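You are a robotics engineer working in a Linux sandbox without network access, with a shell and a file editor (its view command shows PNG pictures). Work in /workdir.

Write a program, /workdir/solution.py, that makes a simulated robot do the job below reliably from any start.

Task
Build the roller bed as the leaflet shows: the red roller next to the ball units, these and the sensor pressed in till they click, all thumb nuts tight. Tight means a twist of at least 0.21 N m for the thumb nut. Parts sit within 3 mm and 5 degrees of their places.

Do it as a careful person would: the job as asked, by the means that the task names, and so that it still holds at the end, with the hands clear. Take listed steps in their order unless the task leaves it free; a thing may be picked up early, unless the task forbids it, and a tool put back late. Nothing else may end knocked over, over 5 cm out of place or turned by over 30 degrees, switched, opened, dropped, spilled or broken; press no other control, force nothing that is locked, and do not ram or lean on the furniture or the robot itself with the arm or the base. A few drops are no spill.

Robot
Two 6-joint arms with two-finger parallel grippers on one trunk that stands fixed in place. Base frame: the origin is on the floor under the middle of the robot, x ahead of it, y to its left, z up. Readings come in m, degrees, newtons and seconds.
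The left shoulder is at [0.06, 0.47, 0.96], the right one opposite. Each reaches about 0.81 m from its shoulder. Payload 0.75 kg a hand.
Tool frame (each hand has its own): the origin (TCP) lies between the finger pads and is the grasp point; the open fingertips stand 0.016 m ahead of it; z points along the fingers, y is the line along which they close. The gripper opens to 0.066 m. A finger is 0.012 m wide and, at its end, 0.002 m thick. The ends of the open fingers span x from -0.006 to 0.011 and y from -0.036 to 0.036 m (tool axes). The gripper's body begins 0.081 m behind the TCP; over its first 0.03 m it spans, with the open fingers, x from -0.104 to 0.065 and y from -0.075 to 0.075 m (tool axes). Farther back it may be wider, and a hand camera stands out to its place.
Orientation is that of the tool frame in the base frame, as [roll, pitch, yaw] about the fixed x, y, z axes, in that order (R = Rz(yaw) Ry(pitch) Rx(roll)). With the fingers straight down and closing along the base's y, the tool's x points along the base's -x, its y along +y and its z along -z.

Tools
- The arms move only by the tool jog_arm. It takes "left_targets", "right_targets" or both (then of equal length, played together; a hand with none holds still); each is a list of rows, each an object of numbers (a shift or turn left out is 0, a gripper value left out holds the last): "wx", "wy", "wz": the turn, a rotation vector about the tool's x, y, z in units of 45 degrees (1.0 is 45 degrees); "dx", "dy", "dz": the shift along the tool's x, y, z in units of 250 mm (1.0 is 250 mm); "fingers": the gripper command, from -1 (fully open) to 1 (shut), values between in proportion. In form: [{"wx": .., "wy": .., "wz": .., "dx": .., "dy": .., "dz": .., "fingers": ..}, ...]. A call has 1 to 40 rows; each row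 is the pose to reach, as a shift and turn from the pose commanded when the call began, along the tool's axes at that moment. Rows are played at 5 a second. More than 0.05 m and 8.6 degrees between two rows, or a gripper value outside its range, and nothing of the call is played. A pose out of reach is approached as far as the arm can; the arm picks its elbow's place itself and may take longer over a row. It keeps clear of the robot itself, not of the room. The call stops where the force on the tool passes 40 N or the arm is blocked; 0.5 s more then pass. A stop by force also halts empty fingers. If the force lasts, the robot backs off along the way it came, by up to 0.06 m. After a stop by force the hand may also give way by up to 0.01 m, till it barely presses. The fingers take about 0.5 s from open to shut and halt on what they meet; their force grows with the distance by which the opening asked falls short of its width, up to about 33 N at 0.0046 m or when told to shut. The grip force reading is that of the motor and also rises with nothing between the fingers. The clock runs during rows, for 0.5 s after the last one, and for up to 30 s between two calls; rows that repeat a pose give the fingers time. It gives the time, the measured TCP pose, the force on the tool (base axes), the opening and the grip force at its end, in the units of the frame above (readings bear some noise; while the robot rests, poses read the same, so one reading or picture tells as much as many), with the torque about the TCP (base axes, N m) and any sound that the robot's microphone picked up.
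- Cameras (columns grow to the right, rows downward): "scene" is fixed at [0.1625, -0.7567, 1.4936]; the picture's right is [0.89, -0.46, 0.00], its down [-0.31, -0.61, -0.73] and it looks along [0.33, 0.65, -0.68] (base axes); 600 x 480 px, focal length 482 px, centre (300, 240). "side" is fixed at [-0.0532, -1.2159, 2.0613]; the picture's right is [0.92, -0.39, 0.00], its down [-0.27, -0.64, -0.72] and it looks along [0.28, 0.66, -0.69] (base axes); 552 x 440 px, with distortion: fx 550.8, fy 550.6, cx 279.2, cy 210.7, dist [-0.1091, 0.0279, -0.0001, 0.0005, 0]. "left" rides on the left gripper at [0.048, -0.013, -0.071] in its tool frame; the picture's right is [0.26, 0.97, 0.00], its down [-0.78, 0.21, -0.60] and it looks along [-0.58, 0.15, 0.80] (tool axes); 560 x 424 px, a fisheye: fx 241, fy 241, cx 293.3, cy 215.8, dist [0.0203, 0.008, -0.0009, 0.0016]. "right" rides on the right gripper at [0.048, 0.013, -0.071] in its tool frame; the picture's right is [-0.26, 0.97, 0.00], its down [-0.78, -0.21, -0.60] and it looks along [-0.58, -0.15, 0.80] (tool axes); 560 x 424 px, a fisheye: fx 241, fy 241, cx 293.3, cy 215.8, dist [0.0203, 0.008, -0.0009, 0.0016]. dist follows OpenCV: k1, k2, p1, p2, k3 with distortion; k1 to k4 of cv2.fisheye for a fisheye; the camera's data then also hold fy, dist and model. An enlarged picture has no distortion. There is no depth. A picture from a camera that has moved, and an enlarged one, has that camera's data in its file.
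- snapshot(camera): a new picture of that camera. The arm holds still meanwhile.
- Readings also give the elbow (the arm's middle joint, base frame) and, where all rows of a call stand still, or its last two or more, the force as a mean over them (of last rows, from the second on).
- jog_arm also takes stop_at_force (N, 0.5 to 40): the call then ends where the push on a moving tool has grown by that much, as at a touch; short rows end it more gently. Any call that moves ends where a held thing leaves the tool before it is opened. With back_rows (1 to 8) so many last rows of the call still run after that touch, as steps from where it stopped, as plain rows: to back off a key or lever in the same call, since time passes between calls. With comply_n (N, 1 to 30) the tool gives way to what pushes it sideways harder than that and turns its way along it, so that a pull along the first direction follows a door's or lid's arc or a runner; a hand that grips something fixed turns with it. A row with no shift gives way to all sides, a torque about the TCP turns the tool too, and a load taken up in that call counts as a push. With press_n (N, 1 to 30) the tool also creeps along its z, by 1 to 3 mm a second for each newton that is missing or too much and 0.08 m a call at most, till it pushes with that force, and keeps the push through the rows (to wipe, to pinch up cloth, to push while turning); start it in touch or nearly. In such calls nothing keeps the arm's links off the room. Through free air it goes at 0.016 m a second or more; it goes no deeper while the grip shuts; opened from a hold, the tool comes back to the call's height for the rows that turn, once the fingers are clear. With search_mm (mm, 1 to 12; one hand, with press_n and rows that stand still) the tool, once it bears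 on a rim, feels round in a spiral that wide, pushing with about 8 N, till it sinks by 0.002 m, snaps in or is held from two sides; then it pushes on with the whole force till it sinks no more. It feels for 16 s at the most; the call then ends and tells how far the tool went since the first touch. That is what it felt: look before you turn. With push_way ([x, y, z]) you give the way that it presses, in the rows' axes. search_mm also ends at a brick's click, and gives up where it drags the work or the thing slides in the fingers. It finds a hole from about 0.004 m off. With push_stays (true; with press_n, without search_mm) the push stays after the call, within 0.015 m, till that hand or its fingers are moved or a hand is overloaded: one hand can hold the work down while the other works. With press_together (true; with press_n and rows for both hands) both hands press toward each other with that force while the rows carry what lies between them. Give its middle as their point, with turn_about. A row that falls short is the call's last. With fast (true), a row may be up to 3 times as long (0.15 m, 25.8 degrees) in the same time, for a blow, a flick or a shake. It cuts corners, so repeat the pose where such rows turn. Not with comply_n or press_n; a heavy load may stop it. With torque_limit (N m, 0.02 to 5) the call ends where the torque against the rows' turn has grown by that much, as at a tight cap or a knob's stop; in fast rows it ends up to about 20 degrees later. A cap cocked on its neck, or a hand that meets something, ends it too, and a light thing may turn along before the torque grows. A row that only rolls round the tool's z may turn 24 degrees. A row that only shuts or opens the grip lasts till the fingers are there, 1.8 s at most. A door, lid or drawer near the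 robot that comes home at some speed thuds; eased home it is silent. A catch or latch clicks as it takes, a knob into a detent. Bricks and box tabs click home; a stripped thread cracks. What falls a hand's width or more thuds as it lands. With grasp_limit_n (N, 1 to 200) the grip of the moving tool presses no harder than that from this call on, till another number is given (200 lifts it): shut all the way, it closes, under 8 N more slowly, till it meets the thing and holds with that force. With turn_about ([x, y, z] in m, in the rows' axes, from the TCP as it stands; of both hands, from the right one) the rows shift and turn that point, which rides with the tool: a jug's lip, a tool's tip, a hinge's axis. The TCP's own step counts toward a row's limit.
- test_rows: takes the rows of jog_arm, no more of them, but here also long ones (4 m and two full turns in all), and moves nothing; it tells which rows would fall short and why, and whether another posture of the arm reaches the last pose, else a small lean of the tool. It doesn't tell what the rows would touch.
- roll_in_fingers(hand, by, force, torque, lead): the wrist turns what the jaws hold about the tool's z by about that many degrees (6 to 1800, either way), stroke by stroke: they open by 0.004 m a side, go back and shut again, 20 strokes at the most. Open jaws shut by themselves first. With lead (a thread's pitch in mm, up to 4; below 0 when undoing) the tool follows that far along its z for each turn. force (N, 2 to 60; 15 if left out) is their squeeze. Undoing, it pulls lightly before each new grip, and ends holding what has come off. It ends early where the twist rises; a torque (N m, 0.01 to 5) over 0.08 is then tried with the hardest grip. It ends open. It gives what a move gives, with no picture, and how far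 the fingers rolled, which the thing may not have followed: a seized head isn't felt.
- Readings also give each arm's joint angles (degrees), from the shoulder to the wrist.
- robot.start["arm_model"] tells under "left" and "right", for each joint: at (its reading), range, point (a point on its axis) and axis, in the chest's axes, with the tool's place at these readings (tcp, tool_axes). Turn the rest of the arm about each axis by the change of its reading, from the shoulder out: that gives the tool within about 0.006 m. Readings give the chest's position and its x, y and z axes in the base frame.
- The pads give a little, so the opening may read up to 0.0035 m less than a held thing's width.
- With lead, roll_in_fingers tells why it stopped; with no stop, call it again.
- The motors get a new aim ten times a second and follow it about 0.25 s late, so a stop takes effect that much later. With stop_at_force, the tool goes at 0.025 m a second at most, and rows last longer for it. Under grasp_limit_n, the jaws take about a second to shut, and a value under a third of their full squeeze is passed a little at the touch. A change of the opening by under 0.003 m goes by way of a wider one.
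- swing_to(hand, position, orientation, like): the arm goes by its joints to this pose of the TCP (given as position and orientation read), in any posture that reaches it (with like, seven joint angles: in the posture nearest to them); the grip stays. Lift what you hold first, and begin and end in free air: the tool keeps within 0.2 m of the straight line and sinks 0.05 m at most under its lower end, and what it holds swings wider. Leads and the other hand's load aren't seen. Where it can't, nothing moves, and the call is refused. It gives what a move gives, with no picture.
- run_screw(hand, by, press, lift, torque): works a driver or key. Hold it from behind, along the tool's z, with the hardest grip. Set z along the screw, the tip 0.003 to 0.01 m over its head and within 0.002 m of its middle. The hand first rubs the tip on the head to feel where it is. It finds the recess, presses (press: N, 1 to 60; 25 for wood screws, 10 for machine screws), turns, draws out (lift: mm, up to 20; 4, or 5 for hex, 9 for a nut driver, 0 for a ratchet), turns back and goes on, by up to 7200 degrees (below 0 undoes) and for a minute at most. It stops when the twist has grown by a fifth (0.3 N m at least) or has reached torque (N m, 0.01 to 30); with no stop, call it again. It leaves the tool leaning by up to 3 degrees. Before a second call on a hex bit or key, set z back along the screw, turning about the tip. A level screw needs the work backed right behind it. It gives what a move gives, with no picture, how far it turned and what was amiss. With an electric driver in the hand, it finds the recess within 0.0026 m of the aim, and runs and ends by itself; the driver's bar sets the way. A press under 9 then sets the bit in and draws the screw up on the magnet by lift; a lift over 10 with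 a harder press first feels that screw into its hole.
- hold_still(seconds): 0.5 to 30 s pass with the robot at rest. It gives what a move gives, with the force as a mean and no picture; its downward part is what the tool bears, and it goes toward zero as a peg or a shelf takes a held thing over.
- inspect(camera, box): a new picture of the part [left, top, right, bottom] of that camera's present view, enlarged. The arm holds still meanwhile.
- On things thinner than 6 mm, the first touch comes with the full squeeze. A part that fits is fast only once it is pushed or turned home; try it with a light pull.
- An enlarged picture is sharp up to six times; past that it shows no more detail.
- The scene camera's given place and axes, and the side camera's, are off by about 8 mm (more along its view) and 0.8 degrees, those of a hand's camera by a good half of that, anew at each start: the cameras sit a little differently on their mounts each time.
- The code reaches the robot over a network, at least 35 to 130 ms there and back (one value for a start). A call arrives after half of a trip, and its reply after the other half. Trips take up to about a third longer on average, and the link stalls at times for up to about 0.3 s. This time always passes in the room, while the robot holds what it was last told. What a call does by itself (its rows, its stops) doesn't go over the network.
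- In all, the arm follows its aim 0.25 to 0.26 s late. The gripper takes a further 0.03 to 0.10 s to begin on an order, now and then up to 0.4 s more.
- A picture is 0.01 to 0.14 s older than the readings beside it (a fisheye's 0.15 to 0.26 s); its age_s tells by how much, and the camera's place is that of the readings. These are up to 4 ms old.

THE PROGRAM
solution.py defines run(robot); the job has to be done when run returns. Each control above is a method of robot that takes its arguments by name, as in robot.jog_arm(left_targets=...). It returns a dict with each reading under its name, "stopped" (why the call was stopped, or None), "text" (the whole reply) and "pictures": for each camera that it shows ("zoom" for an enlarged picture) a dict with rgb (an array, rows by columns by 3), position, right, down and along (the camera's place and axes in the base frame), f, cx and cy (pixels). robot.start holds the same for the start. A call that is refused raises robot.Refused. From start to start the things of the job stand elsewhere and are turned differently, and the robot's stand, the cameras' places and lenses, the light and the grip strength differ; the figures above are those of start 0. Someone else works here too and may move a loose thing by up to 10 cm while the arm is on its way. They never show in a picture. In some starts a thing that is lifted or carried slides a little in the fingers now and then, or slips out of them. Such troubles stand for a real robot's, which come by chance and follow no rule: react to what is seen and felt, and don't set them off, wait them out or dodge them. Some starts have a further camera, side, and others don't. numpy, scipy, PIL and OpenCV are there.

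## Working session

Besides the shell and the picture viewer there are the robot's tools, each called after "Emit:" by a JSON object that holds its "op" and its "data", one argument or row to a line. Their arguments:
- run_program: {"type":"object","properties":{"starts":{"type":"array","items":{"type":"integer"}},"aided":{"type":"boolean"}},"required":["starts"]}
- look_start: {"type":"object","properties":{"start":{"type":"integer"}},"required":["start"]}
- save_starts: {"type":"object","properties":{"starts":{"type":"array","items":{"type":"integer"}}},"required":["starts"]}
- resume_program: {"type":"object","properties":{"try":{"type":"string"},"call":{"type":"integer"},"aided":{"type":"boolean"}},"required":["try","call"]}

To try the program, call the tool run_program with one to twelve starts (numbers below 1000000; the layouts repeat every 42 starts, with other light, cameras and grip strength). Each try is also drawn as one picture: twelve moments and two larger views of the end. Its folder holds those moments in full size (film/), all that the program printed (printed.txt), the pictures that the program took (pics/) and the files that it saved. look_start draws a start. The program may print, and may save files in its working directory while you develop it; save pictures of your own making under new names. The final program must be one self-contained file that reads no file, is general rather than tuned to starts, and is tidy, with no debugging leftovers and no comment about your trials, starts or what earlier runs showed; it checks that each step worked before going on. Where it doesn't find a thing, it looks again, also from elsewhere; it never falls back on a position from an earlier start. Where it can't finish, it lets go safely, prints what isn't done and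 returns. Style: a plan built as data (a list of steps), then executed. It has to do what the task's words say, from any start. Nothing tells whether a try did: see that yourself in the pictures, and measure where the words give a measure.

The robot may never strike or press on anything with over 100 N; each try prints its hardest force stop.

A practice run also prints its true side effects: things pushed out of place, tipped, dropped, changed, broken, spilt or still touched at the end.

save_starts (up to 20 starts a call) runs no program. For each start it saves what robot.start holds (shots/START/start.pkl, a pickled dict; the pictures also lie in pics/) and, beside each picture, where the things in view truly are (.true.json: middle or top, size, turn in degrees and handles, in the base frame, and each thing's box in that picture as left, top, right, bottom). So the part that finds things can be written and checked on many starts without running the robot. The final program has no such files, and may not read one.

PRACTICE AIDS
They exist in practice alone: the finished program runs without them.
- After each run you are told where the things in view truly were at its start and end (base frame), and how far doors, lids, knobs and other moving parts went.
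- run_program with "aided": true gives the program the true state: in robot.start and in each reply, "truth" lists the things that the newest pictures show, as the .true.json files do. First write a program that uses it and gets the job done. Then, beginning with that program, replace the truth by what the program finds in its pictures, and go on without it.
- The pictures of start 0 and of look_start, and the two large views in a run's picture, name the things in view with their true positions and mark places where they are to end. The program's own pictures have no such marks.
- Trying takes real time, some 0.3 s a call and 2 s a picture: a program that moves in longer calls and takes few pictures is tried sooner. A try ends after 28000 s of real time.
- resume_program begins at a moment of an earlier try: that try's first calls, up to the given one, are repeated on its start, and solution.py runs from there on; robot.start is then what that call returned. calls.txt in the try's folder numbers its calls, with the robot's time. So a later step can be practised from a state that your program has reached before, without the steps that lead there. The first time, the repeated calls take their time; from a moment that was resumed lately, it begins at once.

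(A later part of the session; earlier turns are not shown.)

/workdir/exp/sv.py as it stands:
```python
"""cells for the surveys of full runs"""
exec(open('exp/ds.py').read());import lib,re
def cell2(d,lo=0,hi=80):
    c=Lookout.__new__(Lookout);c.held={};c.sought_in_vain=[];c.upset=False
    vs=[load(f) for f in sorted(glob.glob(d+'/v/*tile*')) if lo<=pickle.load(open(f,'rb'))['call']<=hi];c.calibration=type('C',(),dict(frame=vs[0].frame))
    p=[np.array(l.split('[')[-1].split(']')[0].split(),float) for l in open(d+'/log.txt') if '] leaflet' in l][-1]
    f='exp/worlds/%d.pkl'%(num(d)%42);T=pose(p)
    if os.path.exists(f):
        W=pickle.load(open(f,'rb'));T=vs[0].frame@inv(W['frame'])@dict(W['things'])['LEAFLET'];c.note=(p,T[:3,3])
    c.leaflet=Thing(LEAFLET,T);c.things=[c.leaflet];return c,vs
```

```bash
cd /workdir; sed -n 1,240p src/i_skills.py
```

```text
# ---------------------------------------------------------------- handling

RING = [(0, 0)] + [(r * np.cos(a), r * np.sin(a)) for r in (1.0, 2.0) for a in np.arange(7) * 2.69 + r]


def pushing(newtons):
    return np.array([0, 0, -newtons, 0, 0, 0.0])


def working_point(arm, thing):
    """The point of a thing, in its own axes, that this arm has to bring to its place."""
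    return np.array([-arm.side * STUD_X * MM * (thing.kind is RAIL), 0, 0])


def jaws_level(in_hand):
    """The tool's pose in the axes of a round thing, spun so that the jaws close along the thing's y."""
    grip = inv(in_hand)
    return pose(turn=rot_z(np.pi / 2 - heading(grip[:, 1]))) @ grip


class Handler(Planner):
    """Picks things up, carries them, threads them in and lets them go."""

    def holds(self, arm):
        kind = self.held[arm][0].kind
        return -4.5 * MM < arm.opening - kind.width < (6.5 if kind is RAIL else 2.5) * MM

    def hold(self, arm, thing, T):
        thing.pose, self.held[arm] = T, (thing, inv(arm.tool) @ T)
        arm.tip, arm.load = apply(self.held[arm][1], working_point(arm, thing)), thing.kind.weight

    def unhand(self, arm):
        if arm in self.held:
            thing, in_hand = self.held.pop(arm)
            thing.pose = arm.tool @ in_hand
        arm.tip, arm.load = PAD, 0.0

    def close_view(self, arm, thing, reach):
        at = apply(thing.pose, 0.9 * working_point(arm, thing) + thing.kind.middle)
        return arm.look(at, reach + (0.04 if thing.kind is RAIL else thing.kind.radius + 0.006))

    def close_look(self, arm, thing, reach, spread=None):
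        """Fits a thing in an enlarged picture of what is near the hand."""
        view = self.close_view(arm, thing, reach)
        fit = self.refit(thing, view, reach, spread)
        dbg("close", arm.hand, thing.kind.name, "%.2f n %d" % (fit.score, fit.count), tw(thing.pose, fit.pose))
        keep(view, "close", items=[(NAMES[id(thing.kind)], fit.pose), ("FRAME", self.frame)])
        return fit

    def look_in_hand(self, arm, proof=0.12):
        """Notes how the thing now sits in the fingers. It is taken to have slid if that fits better by proof."""
        thing, in_hand = self.held[arm]
        kind, pads, jaws = thing.kind, apply(arm.tool, PAD), arm.tool[:3, 1]
        if not self.holds(arm):
            raise Trouble(f"the {kind.name} has left the fingers")
        believed = thing.pose = arm.tool @ in_hand
        spread = firm = spread_of(2, 2, 5, 12) * ((1, 1, 1, 0.6, 0.1, 0.25) if kind is RAIL else 1)
        if kind in SMALL:
            firm = spread_of(2, 2, 1, 12 if kind is NUT and abs(believed[2, 2]) > 0.9 else 1)
        view = self.close_view(arm, thing, 0.008)
        fit = self.refit(thing, view, 3 * MM, firm)
        dbg("in hand", arm.hand, kind.name, "%.2f n %d" % (fit.score, fit.count), tw(believed, fit.pose))
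        if fit.score < 0.85 - proof:
            turns = range(-60, 61, 10) if kind in SMALL else range(-15, 16, 5)
            poses = [shifted(turned_about(believed, pads, rot(jaws * a * DEG)), z * MM * UP)
                     for a in turns for z in (-10, -5, 0, 5)]
            slid = match(view, kind, poses, 0.012, spread, (), 6)
            dbg("wider", "%.2f" % slid.score, tw(believed, slid.pose), "TAKEN" * bool(slid.score > fit.score + proof))
            if slid.score > fit.score + proof:
                fit = slid
        keep(view, "hand", items=[(NAMES[id(kind)], fit.pose), ("FRAME", self.frame)])
        if fit.score < 0.3:
            raise Trouble(f"the {kind.name} is not to be made out in the fingers")
        self.hold(arm, thing, fit.pose)

    def grasp(self, thing, grips):
        """Shuts the fingers on a thing. grips: for each arm, the tool's pose and the opening."""
        kind, goals, seen = thing.kind, {}, {}
        for arm, (T, opening) in grips.items():
            self.travel(arm, backed(T, 0.035), opening, alone=len(grips) == 1)
        self.astray = thing
        for arm, (T, _) in grips.items():
            fit = self.close_look(arm, thing, 0.012)
            seen[arm] = squared(kind, fit.pose)
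            core = apply(inv(thing.pose) @ T, PAD) * (1 if kind is RAIL else UP)
            shift = apply(seen[arm], core) - apply(thing.pose, core)
            if fit.score < 0.35 or norm(shift) > 0.012:
                raise self.missed(thing, "is not under the hand")
            turn = rot_between(thing.axis, Thing(kind, seen[arm]).axis)
            goals[arm] = shifted(turned_about(T, apply(T, PAD), turn), shift)
        for height, across, upward in ((0.018, 1.2 * MM, 4 * MM), (0, 0.9 * MM, 1.0 * MM)):
            stage = {arm: backed(T, height) for arm, T in goals.items()}
            glide(stage, 0.03)
            settle(stage, across, upward, 4)
        dbg("at grip", *[arm.miss(T) / MM for arm, T in goals.items()])
        if any(norm(arm.miss(T)) > 5 * MM for arm, T in goals.items()):
            raise Trouble(f"the fingers do not get round the {kind.name}")
        set_fingers(grips, 0.0, 4)
        for arm, T in seen.items():
            jaws = arm.tool[:3, 1]
            self.hold(arm, thing, T if kind is RAIL else shifted(T, jaws * (jaws @ (arm.tool - T)[:3, 3])))
        dbg("shut", [arm.opening / MM for arm in grips])
        if not all(self.holds(arm) for arm in grips):
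            raise self.missed(thing, "is not between the fingers")

    def pick(self, thing, grips):
        self.grasp(thing, grips)
        self.lift(grips, 0.012, 0.02)
        self.lift(grips, 0.028)
        for arm in grips:
            self.look_in_hand(arm)

    def lift(self, arms, height, speed=0.06):
        glide({arm: within_reach(arm, shifted(arm.tool, height * UP)) for arm in arms}, speed, rest=1)

    def let_go(self, openings):
        for arm in openings:
            self.unhand(arm)
        move({arm: [(arm.aim(arm.q), None)] + [(arm.aim(arm.q), opening)] * 4 for arm, opening in openings.items()})
        glide({arm: within_reach(arm, backed(arm.tool, 0.035)) for arm in openings}, 0.03, rest=1)

    def aimed(self, arm, T, goal):
        """The tool pose near T that gives the held thing the goal's place and axis."""
        thing, in_hand = self.held[arm]
        axis = (T @ in_hand)[:3, 2]
        turn = rotvec(rot_between(axis, goal[:3, 2] * np.sign(axis @ goal[:3, 2])))
        T = nudged(T, np.r_[0, 0, 0, goal[:3, 0] * (turn @ goal[:3, 0]) if thing.kind is RAIL else turn])
        return shifted(T, apply(goal, working_point(arm, thing)) - apply(T, arm.tip))

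    def thread_in(self, thing, tools, seat):
        """Lowers a held thing onto its seat. Where it catches, it is lifted, seen anew and tried a little aside."""
        def above(height, aside=0, arms=tools):
            return {arm: shifted(self.aimed(arm, tools[arm], self.frame @ seat.pose), height * UP + aside)
                    for arm in arms}

        def caught(height):
            return [arm for arm, T in above(height).items() if arm.miss(T)[2] < 0]

        for ledge in seat.ledges:
            passed, stuck = 5.5 * MM if thing.kind in ROLLERS else ledge - 3.2 * MM, list(tools)
            for k, (x, y) in enumerate(RING[:8] if thing.kind in PEGS else RING):
                aside = self.frame[:3, :3] @ (x, y, 0) * MM * (1 if ledge == seat.ledges[0] else 0.6)
                if ledge == seat.ledges[0]:
                    glide(above(ledge + 4 * MM, 0, stuck), 0.04)
                    for arm in stuck:
                        self.sight_frame(arm)
                        self.look_in_hand(arm, 0.12 if k < 2 else 0.05)
                hover = above(ledge + 2.5 * MM, aside, stuck)
                glide(hover, 0.02)
                settle(hover, 0.45 * MM, 1.5 * MM, 8 if ledge == seat.ledges[0] else 2)
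                dbg("hover", *[arm.miss(T) / MM for arm, T in hover.items()], true_of(self, thing))
                if any(norm(arm.miss(T)[:2]) > 4 * MM for arm, T in hover.items()):
                    raise Trouble(f"the {thing.kind.name} is held up")
                for push in (0, 3):
                    glide(above(max(passed - 5 * MM, 0), aside), 0.012, push=pushing(push))
                    dbg("lowered" if not push else "pushed", *[arm.miss(T) / MM for arm, T in above(0).items()], *[arm.force for arm in tools])
                    stuck = caught(passed)
                    if not stuck or thing.kind in ROLLERS and caught(0.011):
                        break
                if not stuck:
                    break
            else:
                raise Trouble(f"the {thing.kind.name} does not go in")
        glide(above(-0.5 * MM), 0.025, push=pushing(1))
        dbg("down", *[arm.miss(T) / MM for arm, T in above(0).items()], *[arm.force for arm in tools])

    def press(self, arm, T, forces):
        """Pushes harder and harder toward a pose till a click is heard."""
        for force in forces:
            if not arm.heard_click:
                play({arm: arm.along([arm.joints_for(T)], push=pushing(force), rest=3)[:-1]})
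                dbg("press", force, arm.miss(T) / MM, arm.force)

    def place(self, arm, seat):
        """Takes the held round thing to a seat and leaves it there."""
        thing, in_hand = self.held[arm]
        goal = shifted(self.frame @ seat.pose, 1.5 * MM * UP)
        cost, T, opening = self.best_of(arm, spun(thing.kind, goal, jaws_level(in_hand), True), thing)
        if cost == np.inf:
            raise Trouble(f"the {thing.kind.name} sits badly in the fingers")
        self.travel(arm, within_reach(arm, shifted(T, (max(seat.ledges, default=0) + 0.02) * UP)))
        arm.heard_click = False
        if seat.ledges:
            self.thread_in(thing, {arm: T}, seat)
        else:
            self.look_in_hand(arm)
            glide({arm: self.aimed(arm, T, shifted(goal, -4.5 * MM * UP))}, 0.02)
            dbg("set down", arm.miss(self.aimed(arm, T, self.frame @ seat.pose)) / MM, arm.force)
        if seat.ledges and thing.kind in PEGS:
            self.press(arm, self.aimed(arm, T, self.frame @ seat.pose), (6, 11, 16, 21))
            if arm.heard_click:
                self.build_in(thing, seat)
            else:
                self.look_in_hand(arm, 0.05)
                if thing.pose[2, 2] < np.cos(8 * DEG) or norm((thing.pose - goal)[:3, 3]) > 6 * MM:
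                    raise Trouble(f"the {thing.kind.name} has missed its hole")
        self.let_go({arm: opening})

    def build_in(self, thing, seat):
        thing.pose, thing.built_in, seat.holder, self.astray = self.frame @ seat.pose, True, thing, None

    def bring(self, thing, goals):
        """Takes a round thing to one of these seats, setting it down and gripping it anew where it has to."""
        for legs in range(6):
            arm, T, opening, seat = self.next_leg(thing, goals, legs)
            self.pick(thing, {arm: (T, opening)})
            self.place(arm, seat)
            if seat in goals:
                return
            self.study(thing)
        raise Trouble(f"the {thing.kind.name} cannot be turned the right way")

    def put_down(self):
        """Lays down what is held, just as it is held: on a free part of the bench, a rail just beside the wall."""
        arms = list(self.held)
        arm, thing = arms[0], self.held[arms[0]][0]
        _, y, z = apply(inv(self.frame) @ arm.tool, arm.tip) / MM
        with contextlib.suppress(Trouble):
            if thing.kind is not RAIL:
                self.lift(arms, 0.02)
                self.travel(arm, self.over_free_spot(arm))
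            elif z > STUD_TOP and 50 < abs(y) < 110:
                aside = self.frame[:3, 1] * (np.sign(y) * (35 if abs(y) < 85 else 120) - y) * MM
                glide({arm: within_reach(arm, shifted(arm.tool, aside)) for arm in arms}, 0.03)
        goals = {}
        for arm in arms:
            skin = apply(arm.tool @ self.held[arm][1], thing.kind.skin)
            near = skin[np.linalg.norm(skin - arm.tool[:3, 3], axis=1) < 0.09]
            points = np.vstack([near, apply(arm.tool, hand_points(round(arm.opening / MM))[0])])
            drop = next(d for d in np.arange(0, 1, MM) if self.gaps(points - d * UP).min() < MM)
            goals[arm] = within_reach(arm, shifted(arm.tool, -drop * UP))
        glide(goals, 0.03)

    def free_hands(self):
        """After a mishap: lays down what is still held, opens the fingers and draws the hands up."""
        for arm in list(self.held):
            if not self.holds(arm):
                self.unhand(arm)
```

```bash
cd /workdir; sed -n 241,470p src/i_skills.py
```

```text
        if self.held:
            with contextlib.suppress(Trouble):
                self.put_down()
        low = [arm for arm in self.arms if arm in self.held or arm.tool[2, 3] < BENCH + 0.12]
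        if low:
            self.let_go({arm: min(arm.opening + 0.009, FULL_OPENING) for arm in low})


# ---------------------------------------------------------------- building

THREAD_PITCH = 1.0 * MM
SNUG_TORQUE, FIRM_TORQUE, TIGHT_TORQUE = 0.15, 0.33, 0.25     # N m; the last is enough where the grip slips sooner
SHORT_STROKE = 22.5


class Fitter(Handler):
    """The skills that the leaflet's steps call for."""

    def sits(self, thing, seat, slack=3 * MM):
        """Looks, from more sides if need be, whether a thing is on its seat."""
        kind = thing.kind
        for aside in (0, 45, -45):
            middle = apply(self.frame @ seat.pose, kind.middle)
            arm = self.arm_at_hand(middle)
            self.face(arm, middle, 0.17 + 1.1 * kind.radius, aside, 35, 0, 20)
            self.sight_frame(arm)
            view, goal = arm.look(middle, kind.radius + 0.02), self.frame @ seat.pose
            spread = spread_of(2, 2, 2, 20 if kind is NUT else 2)
            fit = match(view, kind, [goal, thing.pose], 1.5 * MM, spread, self.screens(thing))
            askew = np.arccos(min(1, abs(Thing(kind, fit.pose).axis @ Thing(kind, goal).axis)))
            dbg("seated?", kind.name, "%.2f" % fit.score, (inv(self.frame) @ fit.pose - seat.pose)[:3, 3] / MM, "%.1f" % (askew / DEG))
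            keep(view, "seated", items=[(NAMES[id(kind)], fit.pose)])
            if fit.score > 0.4 and norm((fit.pose - goal)[:3, 3]) < slack and askew < min(5 * DEG, 4 * MM / kind.radius):
                return True
        return False

    def confirm(self, thing, seat):
        if not self.sits(thing, seat):
            raise Trouble(f"the {thing.kind.name} does not sit right")
        self.build_in(thing, seat)

    def begun(self, kind, seat):
        """The small part that stands on a seat without being fast yet, if there is one."""
        goal = self.frame @ seat.pose
        return next((t for t in self.loose(kind) if norm((t.pose - goal)[:2, 3]) < 6 * MM and t.pose[2, 2] > 0.97), None)

    def on_bed(self, thing):
        own = apply(inv(self.frame) @ thing.pose, thing.kind.skin) / MM
        return bool(thing.kind.width) and np.any((np.abs(own[:, 0]) < 160) & (np.abs(own[:, 1]) < 78))

    def choose(self, kind, seat):
        """Picks the part for a seat, takes whatever else lies loose on the frame off it, and studies the part."""
        if not self.loose(kind):
            self.survey(self.frame[:3, 3])
        if not self.loose(kind):
            raise Trouble(f"no {kind.name} is to be found")
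        goal = (self.frame @ seat.pose)[:3, 3]
        thing = min(self.loose(kind), key=lambda t: t.tries - 3 * self.on_bed(t)
                    + (t.middle[0] if kind is RAIL else norm(t.middle - goal)))
        thing.tries += 1
        for other in self.loose():
            if other is not thing and other.kind is not RAIL and self.on_bed(other):
                self.study(other)
                if self.on_bed(other):
                    self.bring(other, self.stations(other))
        self.study(thing)
        return thing

    def fit_peg(self, kind, seat):
        peg = self.begun(kind, seat)
        if peg is None or peg.tries % 3 == 2 or not self.sits(peg, seat, 6 * MM):
            peg = self.choose(kind, seat)
            self.bring(peg, [seat])
            if not peg.built_in and not self.sits(peg, seat, 6 * MM):
                raise Trouble(f"the {kind.name} is not in its hole")
        if not peg.built_in:
            peg.tries += 1
            self.press_from_above(peg, seat)

    def press_from_above(self, peg, seat):
        """Presses a peg home with the fingertips on its top."""
        self.astray, opening = peg, 6 * MM
        top, arm = apply(self.frame @ seat.pose, peg.kind.high * UP), self.right
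        turns = [leaning(azimuth * DEG, lean * DEG) for azimuth in range(0, 360, 10) for lean in range(0, 31, 5)]
        poses = np.array([pinch(top - turn[:, 2] * 2.5 * MM, turn) for turn in turns])
        T = poses[np.argmin(self.effort(arm, poses) + [9 * (self.hand_room(P, opening) < -3 * MM) for P in poses])]
        self.travel(arm, shifted(T, 0.04 * UP), opening)
        glide({arm: shifted(T, 8 * MM * UP)}, 0.03)
        settle({arm: shifted(T, 8 * MM * UP)})
        arm.heard_click = False
        glide({arm: T}, 0.012)
        self.press(arm, T, (6, 12, 18, 24))
        if arm.heard_click:
            self.build_in(peg, seat)
        self.let_go({arm: opening})
        if not peg.built_in:
            raise Trouble(f"the {peg.kind.name} does not click")

    def fit_roller(self, kind, seat):
        roller = self.choose(kind, seat)
        self.bring(roller, [seat])
        self.confirm(roller, seat)

    def fit_rail(self, kind, seat):
        rail = self.choose(kind, seat)
        for may_slide in (True, True, False):
            if rail.pose[:3, 0] @ self.frame[:3, 0] < 0:
                rail.pose = rail.pose @ pose(turn=rot_z(np.pi))
            start, goal = rail.pose, self.frame @ seat.pose
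            grips = {arm: self.rail_grip(arm, rail, [start, goal]) for arm in self.arms}
            cost = sum(cost for cost, _, _ in grips.values())
            if cost < 14 or not may_slide or not self.slide_clear(rail, goal, cost):
                break
            self.study(rail)
        if cost == np.inf:
            raise Trouble("there is no room to grip the rail")
        self.pick(rail, {arm: (start @ grip, opening) for arm, (_, grip, opening) in grips.items()})
        over = shifted(goal, (seat.ledges[0] + 0.014) * UP)
        for T in (pose(np.r_[start[:2, 3], over[2, 3]], rot_z(heading(start[:, 0]))), over):
            glide({arm: T @ grip for arm, (_, grip, _) in grips.items()}, 0.07)
        self.thread_in(rail, {arm: goal @ grip for arm, (_, grip, _) in grips.items()}, seat)
        self.let_go({arm: opening + 4 * MM for arm, (_, _, opening) in grips.items()})
        self.confirm(rail, seat)

    def slide_clear(self, rail, seated, cost_now):
        """Slides a rail with one hand to where two can grip it better. Tells whether there was such a place."""
        along, across = (inv(self.frame) @ rail.pose)[:2, 3]
        places = []
        for y, x in itertools.product((0.135, 0.15, 0.18, 0.21), (0, along, -0.05, 0.05)):
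            goal = self.frame @ pose((x, np.sign(across) * y, 0))
            way = twist_between(rail.pose, goal)
            swept = np.vstack([apply(nudged(rail.pose, way * k), RAIL.skin) for k in (0.4, 0.7, 1)])
            if self.gaps(swept + 5 * MM * UP, [rail]).min() > 2 * MM:
                poses = [goal @ pose((0, off * MM, 0)) for off in (-5, 5)] + [seated]
                cost = sum(self.rail_grip(arm, rail, poses)[0] for arm in self.arms) * 2 / 3 + 8 * norm(way[:3])
                places += [(cost, goal)] * bool(cost < cost_now - 4)
        for _, goal in sorted(places, key=lambda place: place[0])[:4]:
            grips = {arm: self.rail_grip(arm, rail, [rail.pose, goal], (0, -12, 12, -20, 20)) for arm in self.arms}
            arm, (cost, grip, opening) = min(grips.items(), key=lambda item: item[1][0])
            if cost < np.inf:
                dbg("slide", (inv(self.frame) @ rail.pose)[:2, 3] / MM, (inv(self.frame) @ goal)[:2, 3] / MM)
                self.grasp(rail, {arm: (rail.pose @ grip, opening)})
                glide({arm: goal @ grip}, 0.03)
                self.let_go({arm: opening})
                return True
        return False

    def fit_nut(self, kind, seat):
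        nut = self.begun(kind, seat)
        if nut is None:
            nut = self.choose(kind, seat)
            self.bring(nut, [Seat(seat.pose[:3, 3] / MM + THREAD * UP, None, [STUD_TOP - NUT_SEAT - THREAD])])
        self.tighten(nut, seat)
        self.confirm(nut, seat)

    def tighten(self, nut, seat):
        """Runs a nut down its stud in long strokes, then turns it in short slow ones till the torque is there."""
        def tool(spin, sunk=0.0):
            return pose(nut.pose[:3, 3] - sunk * UP, rot_z(spin * DEG)) @ grip

        def spin_now():
            middle = (first + last) / 2
            return middle + wrap(heading((arm.tool @ inv(grip))[:, 0]) / DEG - middle, 360)

        def arc(end, pace, pitch=0.0):
            spins = np.linspace(spin_now(), end, 2 + int(abs(end - spin_now()) / pace))
            return [arm.joints_for(tool(spin, (spins[0] - spin) / 360 * pitch)) for spin in spins[1:]]

        def look():
            fit = self.close_look(arm, nut, 3 * MM, spread_of(2, 3, 2, 20))
            if fit.score < 0.4 or norm((fit.pose - self.frame @ seat.pose)[:2, 3]) > 5 * MM:
                self.astray = nut
                raise Trouble("the nut is not on its stud")
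            nut.pose = pose(fit.pose[:3, 3], rot_z(heading(fit.pose[:, 0])))
            return heading(fit.pose[:, 0]) / DEG

        self.astray, opening = None, NUT.width + 12 * MM
        arm, grip, last, first = self.strokes(nut, self.frame @ seat.pose)
        nut.pose = pose(np.r_[(self.frame @ seat.pose)[:2, 3], nut.pose[2, 3]])
        self.travel(arm, backed(tool(last), 0.03), opening)
        look()
        glide({arm: tool(last)}, 0.03)
        phase, turned, slow, stops, slips = look(), 0.0, 0, 0, 0
        for _ in range(200):
            start = last + SHORT_STROKE if slow else first
            move({arm: arm.along(arc(start, 15), opening, rest=2)}, fast=True)
            settle({arm: tool(start)}, 1.0 * MM, 1.5 * MM, 4 if slow else 2)
            set_fingers([arm], 0.0)
            high = (nut.pose - self.frame @ seat.pose)[2, 3] > 4.5 * MM
            path = arm.along(arc(last, 2.5 if slow else 8, THREAD_PITCH), 0.0, pushing(3 * high), rest=2)
            limit = SNUG_TORQUE if not slow else TIGHT_TORQUE if slips > 1 else FIRM_TORQUE
            reason = play({arm: path[:-1]}, torque_limit=limit) or ""
            stopped = "torque" in reason or "twist" in reason
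            turn = start - spin_now()
            dbg("stroke %.0f of %.0f" % (turn, start - last), limit, stopped, arm.miss(tool(spin_now())) / MM, arm.force, arm.torque, "%.1f" % (arm.opening / MM), arm.reply[arm.hand + "_grasp_force"])
            set_fingers([arm], opening)
            arm.anchor()
            before, phase = phase, look()
            slipped = abs(wrap(before - turn - phase, 360 / LOBES)) > 10
            dbg("nut", "%.1f" % wrap(before - turn - phase, 45), (inv(self.frame) @ nut.pose - seat.pose)[:3, 3] / MM, true_of(self, nut))
            stops = stops + 1 if slow and stopped else stops * slipped
            slips += bool(slow and slipped and not stopped)
            slow, turned = 4 if stopped or slipped else max(slow - 1, 0), turned + turn
            if stops == 2:
                return self.let_go({arm: opening})
            if turned > 360 * (THREAD + 5) or slips > 8:
                break
        raise Trouble("the nut does not come tight")

    def recover(self, places):
        """After a mishap: frees the hands, seeks what went astray and makes sure of the rollers."""
        self.free_hands()
        thing, self.astray = self.astray, None
        if thing in self.loose():
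            self.seek(thing)
        if thing and thing.kind not in SMALL and not any(t.kind is RAIL and t.built_in for t in self.things):
            for kind, seat in places:
                if kind in ROLLERS:
                    self.check_slot(kind, seat)

    def check_slot(self, kind, seat):
        """Notes whether a roller has been knocked out of its slots, or has fallen into them."""
        if seat.holder and not self.sits(seat.holder, seat):
            seat.holder.built_in, seat.holder = False, None
        elif not seat.holder:
            for roller in self.loose(kind):
                if norm((roller.pose - self.frame @ seat.pose)[:3, 3]) < 0.012 and self.sits(roller, seat):
                    self.build_in(roller, seat)
```

```bash
cd /workdir; cp -r src tmp/src_019; cat tmp/ed.py; cat exp/m12.py; cat exp/m13.py; cat exp/c9.py; cat lg rng
```

```text
import re
def sub(f,a,b,n=1):
    s=open(f).read();assert s.count(a)>=1,(f,a);assert n!=1 or s.count(a)==1,(f,a,s.count(a));open(f,'w').write(s.replace(a,b))
__name__='x';exec(open('exp/m9.py').read())
lib.tw=tw
for d in DS[int(sys.argv[1])::2]:
    c,vs=cell(d);c.sought_in_vain=[];c.surveys=len(sys.argv)>2;tr=from_truth(all_truth(vs));t0=time.time();R={}
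    old=Lookout.recognise
    def rec(s,thing,*a):
        f=old(s,thing,*a);k=thing.kind;m=apply(f.pose,k.middle)
        e,i=min((norm(t.middle-m),i) for i,t in enumerate(tr) if t.kind is k)
        if e<0.018 or e>0.03+k.radius: key=(k.name,i if e<0.018 else -1);R[key]=max(R.get(key,0),f.score)
        return f
    L=[];lib.dbg=lambda *a:L.append(a);c.refine_leaflet(vs)
    Lookout.recognise=rec;c.take_stock(vs,0.34);Lookout.recognise=old
    miss=[(t.kind.name,np.round(t.middle,3)) for t in tr if min([norm(t.middle-u.middle) for u in c.things if u.kind is t.kind]+[1])>0.019]
    print(num(d),'%.0fs'%(time.time()-t0),len(c.things),miss,*['%s %s/%.2f'%(n[:5],'%.2f'%min([v for (k,i),v in R.items() if k==n and i>=0]),R.get((n,-1),0)) for n in('ball unit','steel roller','guide rail','thumb nut','roller rest','board')],'leaf %.2f'%L[0][1],L[0][3][[0,1,5]].round())
exec(open('exp/sv.py').read());__name__='x';exec(open('exp/m9.py').read())
lib.tw=tw;old=Lookout.recognise
def rec(s,thing,*a):
    f=old(s,thing,*a)
    if f.score>0.2 and thing.kind in SHOW: print('    try',thing.kind.name,'%.2f = e%.2f c%.2f k%.2f n%d'%(f.score,f.edges,f.colours,f.credit,f.count),np.round(apply(inv(s.frame)@f.pose,thing.kind.middle)*1000))
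    return f
Lookout.recognise=rec
def D(*a):
    if a[0]!='stock' or a[1] in [k.name for k in SHOW]: print('  ',*a)
lib.dbg=D
for arg in sys.argv[1:]:
    p=arg.split(':');SHOW=[dict(b=BALL_UNIT,s=STEEL_ROLLER)[x] for x in p[-1]];print(arg);t0=time.time()
    if len(p)==2: c,vs=cell([d for d in DS if num(d)==int(p[0])][0]);c.surveys=0
    else: c,vs=cell2(glob.glob('runs/0*_start'+p[0])[-1],int(p[1]),int(p[2]));c.surveys=int(p[1])>0
    c.sought_in_vain=[]
    if len(vs)>12: c.refine_leaflet(vs)
    c.take_stock(vs,0.34);print('   lacking',[k.name for k in STOCK if c.lacking(k)],'%.0fs'%(time.time()-t0))
__name__='x';exec(open('exp/c3.py').read());S=pickle.load(open('tmp/c8.pkl','rb'))
def cut(d): return d['patch'][:,d['ok'].all(0)]
def both(g,name):
    f=lambda d:g(cut(d)) if cut(d).shape[1]>14 else 0
    report('STEEL_ROLLER',f,name);s=sorted((f(d),d['name']) for d in S);print('      study',' '.join('%.2f(%s)'%x for x in s[:6]),'med %.2f'%s[len(s)//2][0])
ac=lambda p:np.median(np.abs(np.diff(np.median(p[...,0],1))))
ac2=lambda p:np.median(np.abs(np.diff(p[...,0],axis=0)))
al=lambda p:np.linalg.norm(p[:,2:]-p[:,:-2],axis=-1).mean()
al2=lambda p:np.abs(p[:,2:,0]+p[:,:-2,0]-2*p[:,1:-1,0]).mean()
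dome=lambda p:np.median(np.minimum(p[3:8,:,0].mean(0)-p[:2,:,0].mean(0),p[3:8,:,0].mean(0)-p[-2:,:,0].mean(0)))
both(lambda p:ac(p)/al(p),'old');both(ac,'ac');both(ac2,'ac2');both(lambda p:ac2(p)/al2(p),'ac2/al2');both(dome,'dome');both(lambda p:ac2(p)/al(p),'ac2/al')
#!/bin/sh
# lg run start [grep -v pattern]
grep -v -E "${3:-NOTHING}" /workdir/runs/$1_start$2/log.txt | sed -E 's/ +/ /g; s/\[ /[/g; s/ \]/]/g; s/\. / /g; s/\.\]/]/g'
#!/bin/sh
# rng run start from to [exclude]
/workdir/lg $1 $2 "$5" | awk -v a=$3 -v b=$4 '{n=substr($1,2)+0} n>=a && n<=b' | cut -c1-${W:-150}
```

```bash
cd /workdir; cat mock.py
```

```text
"""kinematic stand-in for the robot, to catch plain coding errors before a real try"""
import pickle,sys,os,numpy as np,json,glob
from scipy.spatial.transform import Rotation
def make(ns,s):
    class R:
        class Refused(Exception): pass
        def __init__(r):
            r.start=pickle.load(open(f'/workdir/shots/{s%42}/start.pkl','rb'));r.t=0;r.n=0;r.pics=0
            th={}
            for f in glob.glob(f'/workdir/shots/{s%42}/pics/*.true.json'):
                for t in json.load(open(f))['things']: th[(t['name'],tuple(t['centre']))]=t
            r.start['truth']=list(th.values());r.a={h:ns['Arm'](r,h) for h in('left','right')}
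        def reply(r):
            d=dict(stopped=None,text='',time=r.t);r.n+=1
            for h,a in r.a.items():
                q=a.solve(a.command)
                if q is None: print('MOCK: command out of reach',h);q=a.read
                else: q=q+ns['SAG']*a.weight_torques(q)
                a.read=q;T=a.forward(q)
                d.update({h+'_position':T[:3,3].tolist(),h+'_orientation':Rotation.from_matrix(T[:3,:3]).as_euler('xyz',degrees=True).tolist(),h+'_joint angles':np.insert(np.degrees(q)*a.signs,2,0).tolist(),h+'_opening':a.opening,h+'_wrist_force':[0,0,0],h+'_torque':[0,0,0],h+'_grasp_force':0})
            return d
        def jog_arm(r,**k):
            for h,a in r.a.items():
                rows=k.get(h+'_targets')
                if not rows: continue
                M=np.array([[0]*6]+[[w[x] for x in('dx','dy','dz','wx','wy','wz')] for w in rows])*np.repeat([.25,np.pi/4],3);D=np.diff(M,axis=0);f=3 if k.get('fast') else 1
                assert len(rows)<=40 and np.linalg.norm(D[:,:3],axis=1).max()<=.05*f and np.linalg.norm(D[:,3:],axis=1).max()<=np.radians(8.6*f)
                a.command=a.command@ns['nudged'](np.eye(4),M[-1]);n=len(rows)
                for w in rows:
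                    if 'fingers' in w: a.opening=max(ns['WIDTH'][0],(1-w['fingers'])/2*.066)
            r.t+=.6+.2*n;d=r.reply()
            if ns.get('SNAP'): d['text']='a snap'
            if 'torque_limit' in k:
                r.strokes=getattr(r,'strokes',0)+1
                if r.strokes%6>2 or k['torque_limit']>.2: d['stopped']='the torque rose'
            return d
        def swing_to(r,hand,position,orientation,like=None):
            r.a[hand].command=ns['pose'](position,Rotation.from_euler('xyz',orientation,degrees=True).as_matrix());r.t+=2;return r.reply()
        def hold_still(r,seconds): r.t+=seconds;return r.reply()
        def roll_in_fingers(r,**k): return r.reply()
        def snapshot(r,camera): r.pics+=1;return dict(stopped=None,text='',pictures={camera:r.start['pictures'][camera]})
        def inspect(r,camera,box): r.pics+=1;return dict(stopped=None,text='',pictures={'zoom':r.start['pictures'][camera]})
    return R()
def space(s,file='/workdir/solution.py'):
    d=f'/workdir/tmp/mock_start{s}';os.makedirs(d,exist_ok=True);os.chdir(d)
    ns={'__name__':'sol'};exec(compile(open(file).read(),file,'exec'),ns)
    W=pickle.load(open('/workdir/exp/worlds/%d.pkl'%(s%42),'rb'));F=W['frame'];F=ns['pose']((*F[:2,3],.74),ns['rot_z'](ns['heading'](F[:,0])))
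    ns['fit_edges']=lambda views,shape,guess,*a,**k: ns['Fit'](F if shape is ns['FRAME'].shape else guess,np.eye(6)*1e6,0.8,600)
    ns['keep']=lambda *a,**k:None;ns['search_edges']=lambda v,sh,poses,*a,**k:list(poses);ns['MOCK_FRAME']=F
    ns['WIDTH']=[0.02];ns['likeness']=lambda *a:1.0;ns['shown']=lambda *a:1.0;L=ns['Lookout'];Fi=ns['Fitter'];ns['Spy'].__getattr__
    def match(view,kind,poses,*a):
        f=ns['Fit'](poses[0],np.eye(6)*1e6,0.8,600);f.edges=f.colours=f.credit=.8;return f
    ns['match']=match
    def survey(c,near=None):
        if len(c.things)<6: c.things=[t for t in c.things if t.kind in(ns['BACKDROP'],ns['DECK'])]+[ns['Thing'](ns[k],T) for k,T in W['things']]
    L.survey=survey;L.seek=lambda c,t:None;L.find_leaflet=lambda c:None;old=Fi.close_look
    def close_look(c,arm,thing,*a): ns['WIDTH'][0]=thing.kind.width;return old(c,arm,thing,*a)
    Fi.close_look=close_look;op=Fi.press
    def press(c,*a): ns['SNAP']=1;op(c,*a);ns['SNAP']=0
    Fi.press=press;L.recognise=lambda c,thing,sight,view,reach:match(view,thing.kind,[thing.pose])
    return ns
if __name__=='__main__':
    for s in map(int,sys.argv[1:]):
        ns=space(s);r=make(ns,s);ns['run'](r);print(s,'ok time %.0f calls %d pics %d'%(r.t,r.n,r.pics))
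```

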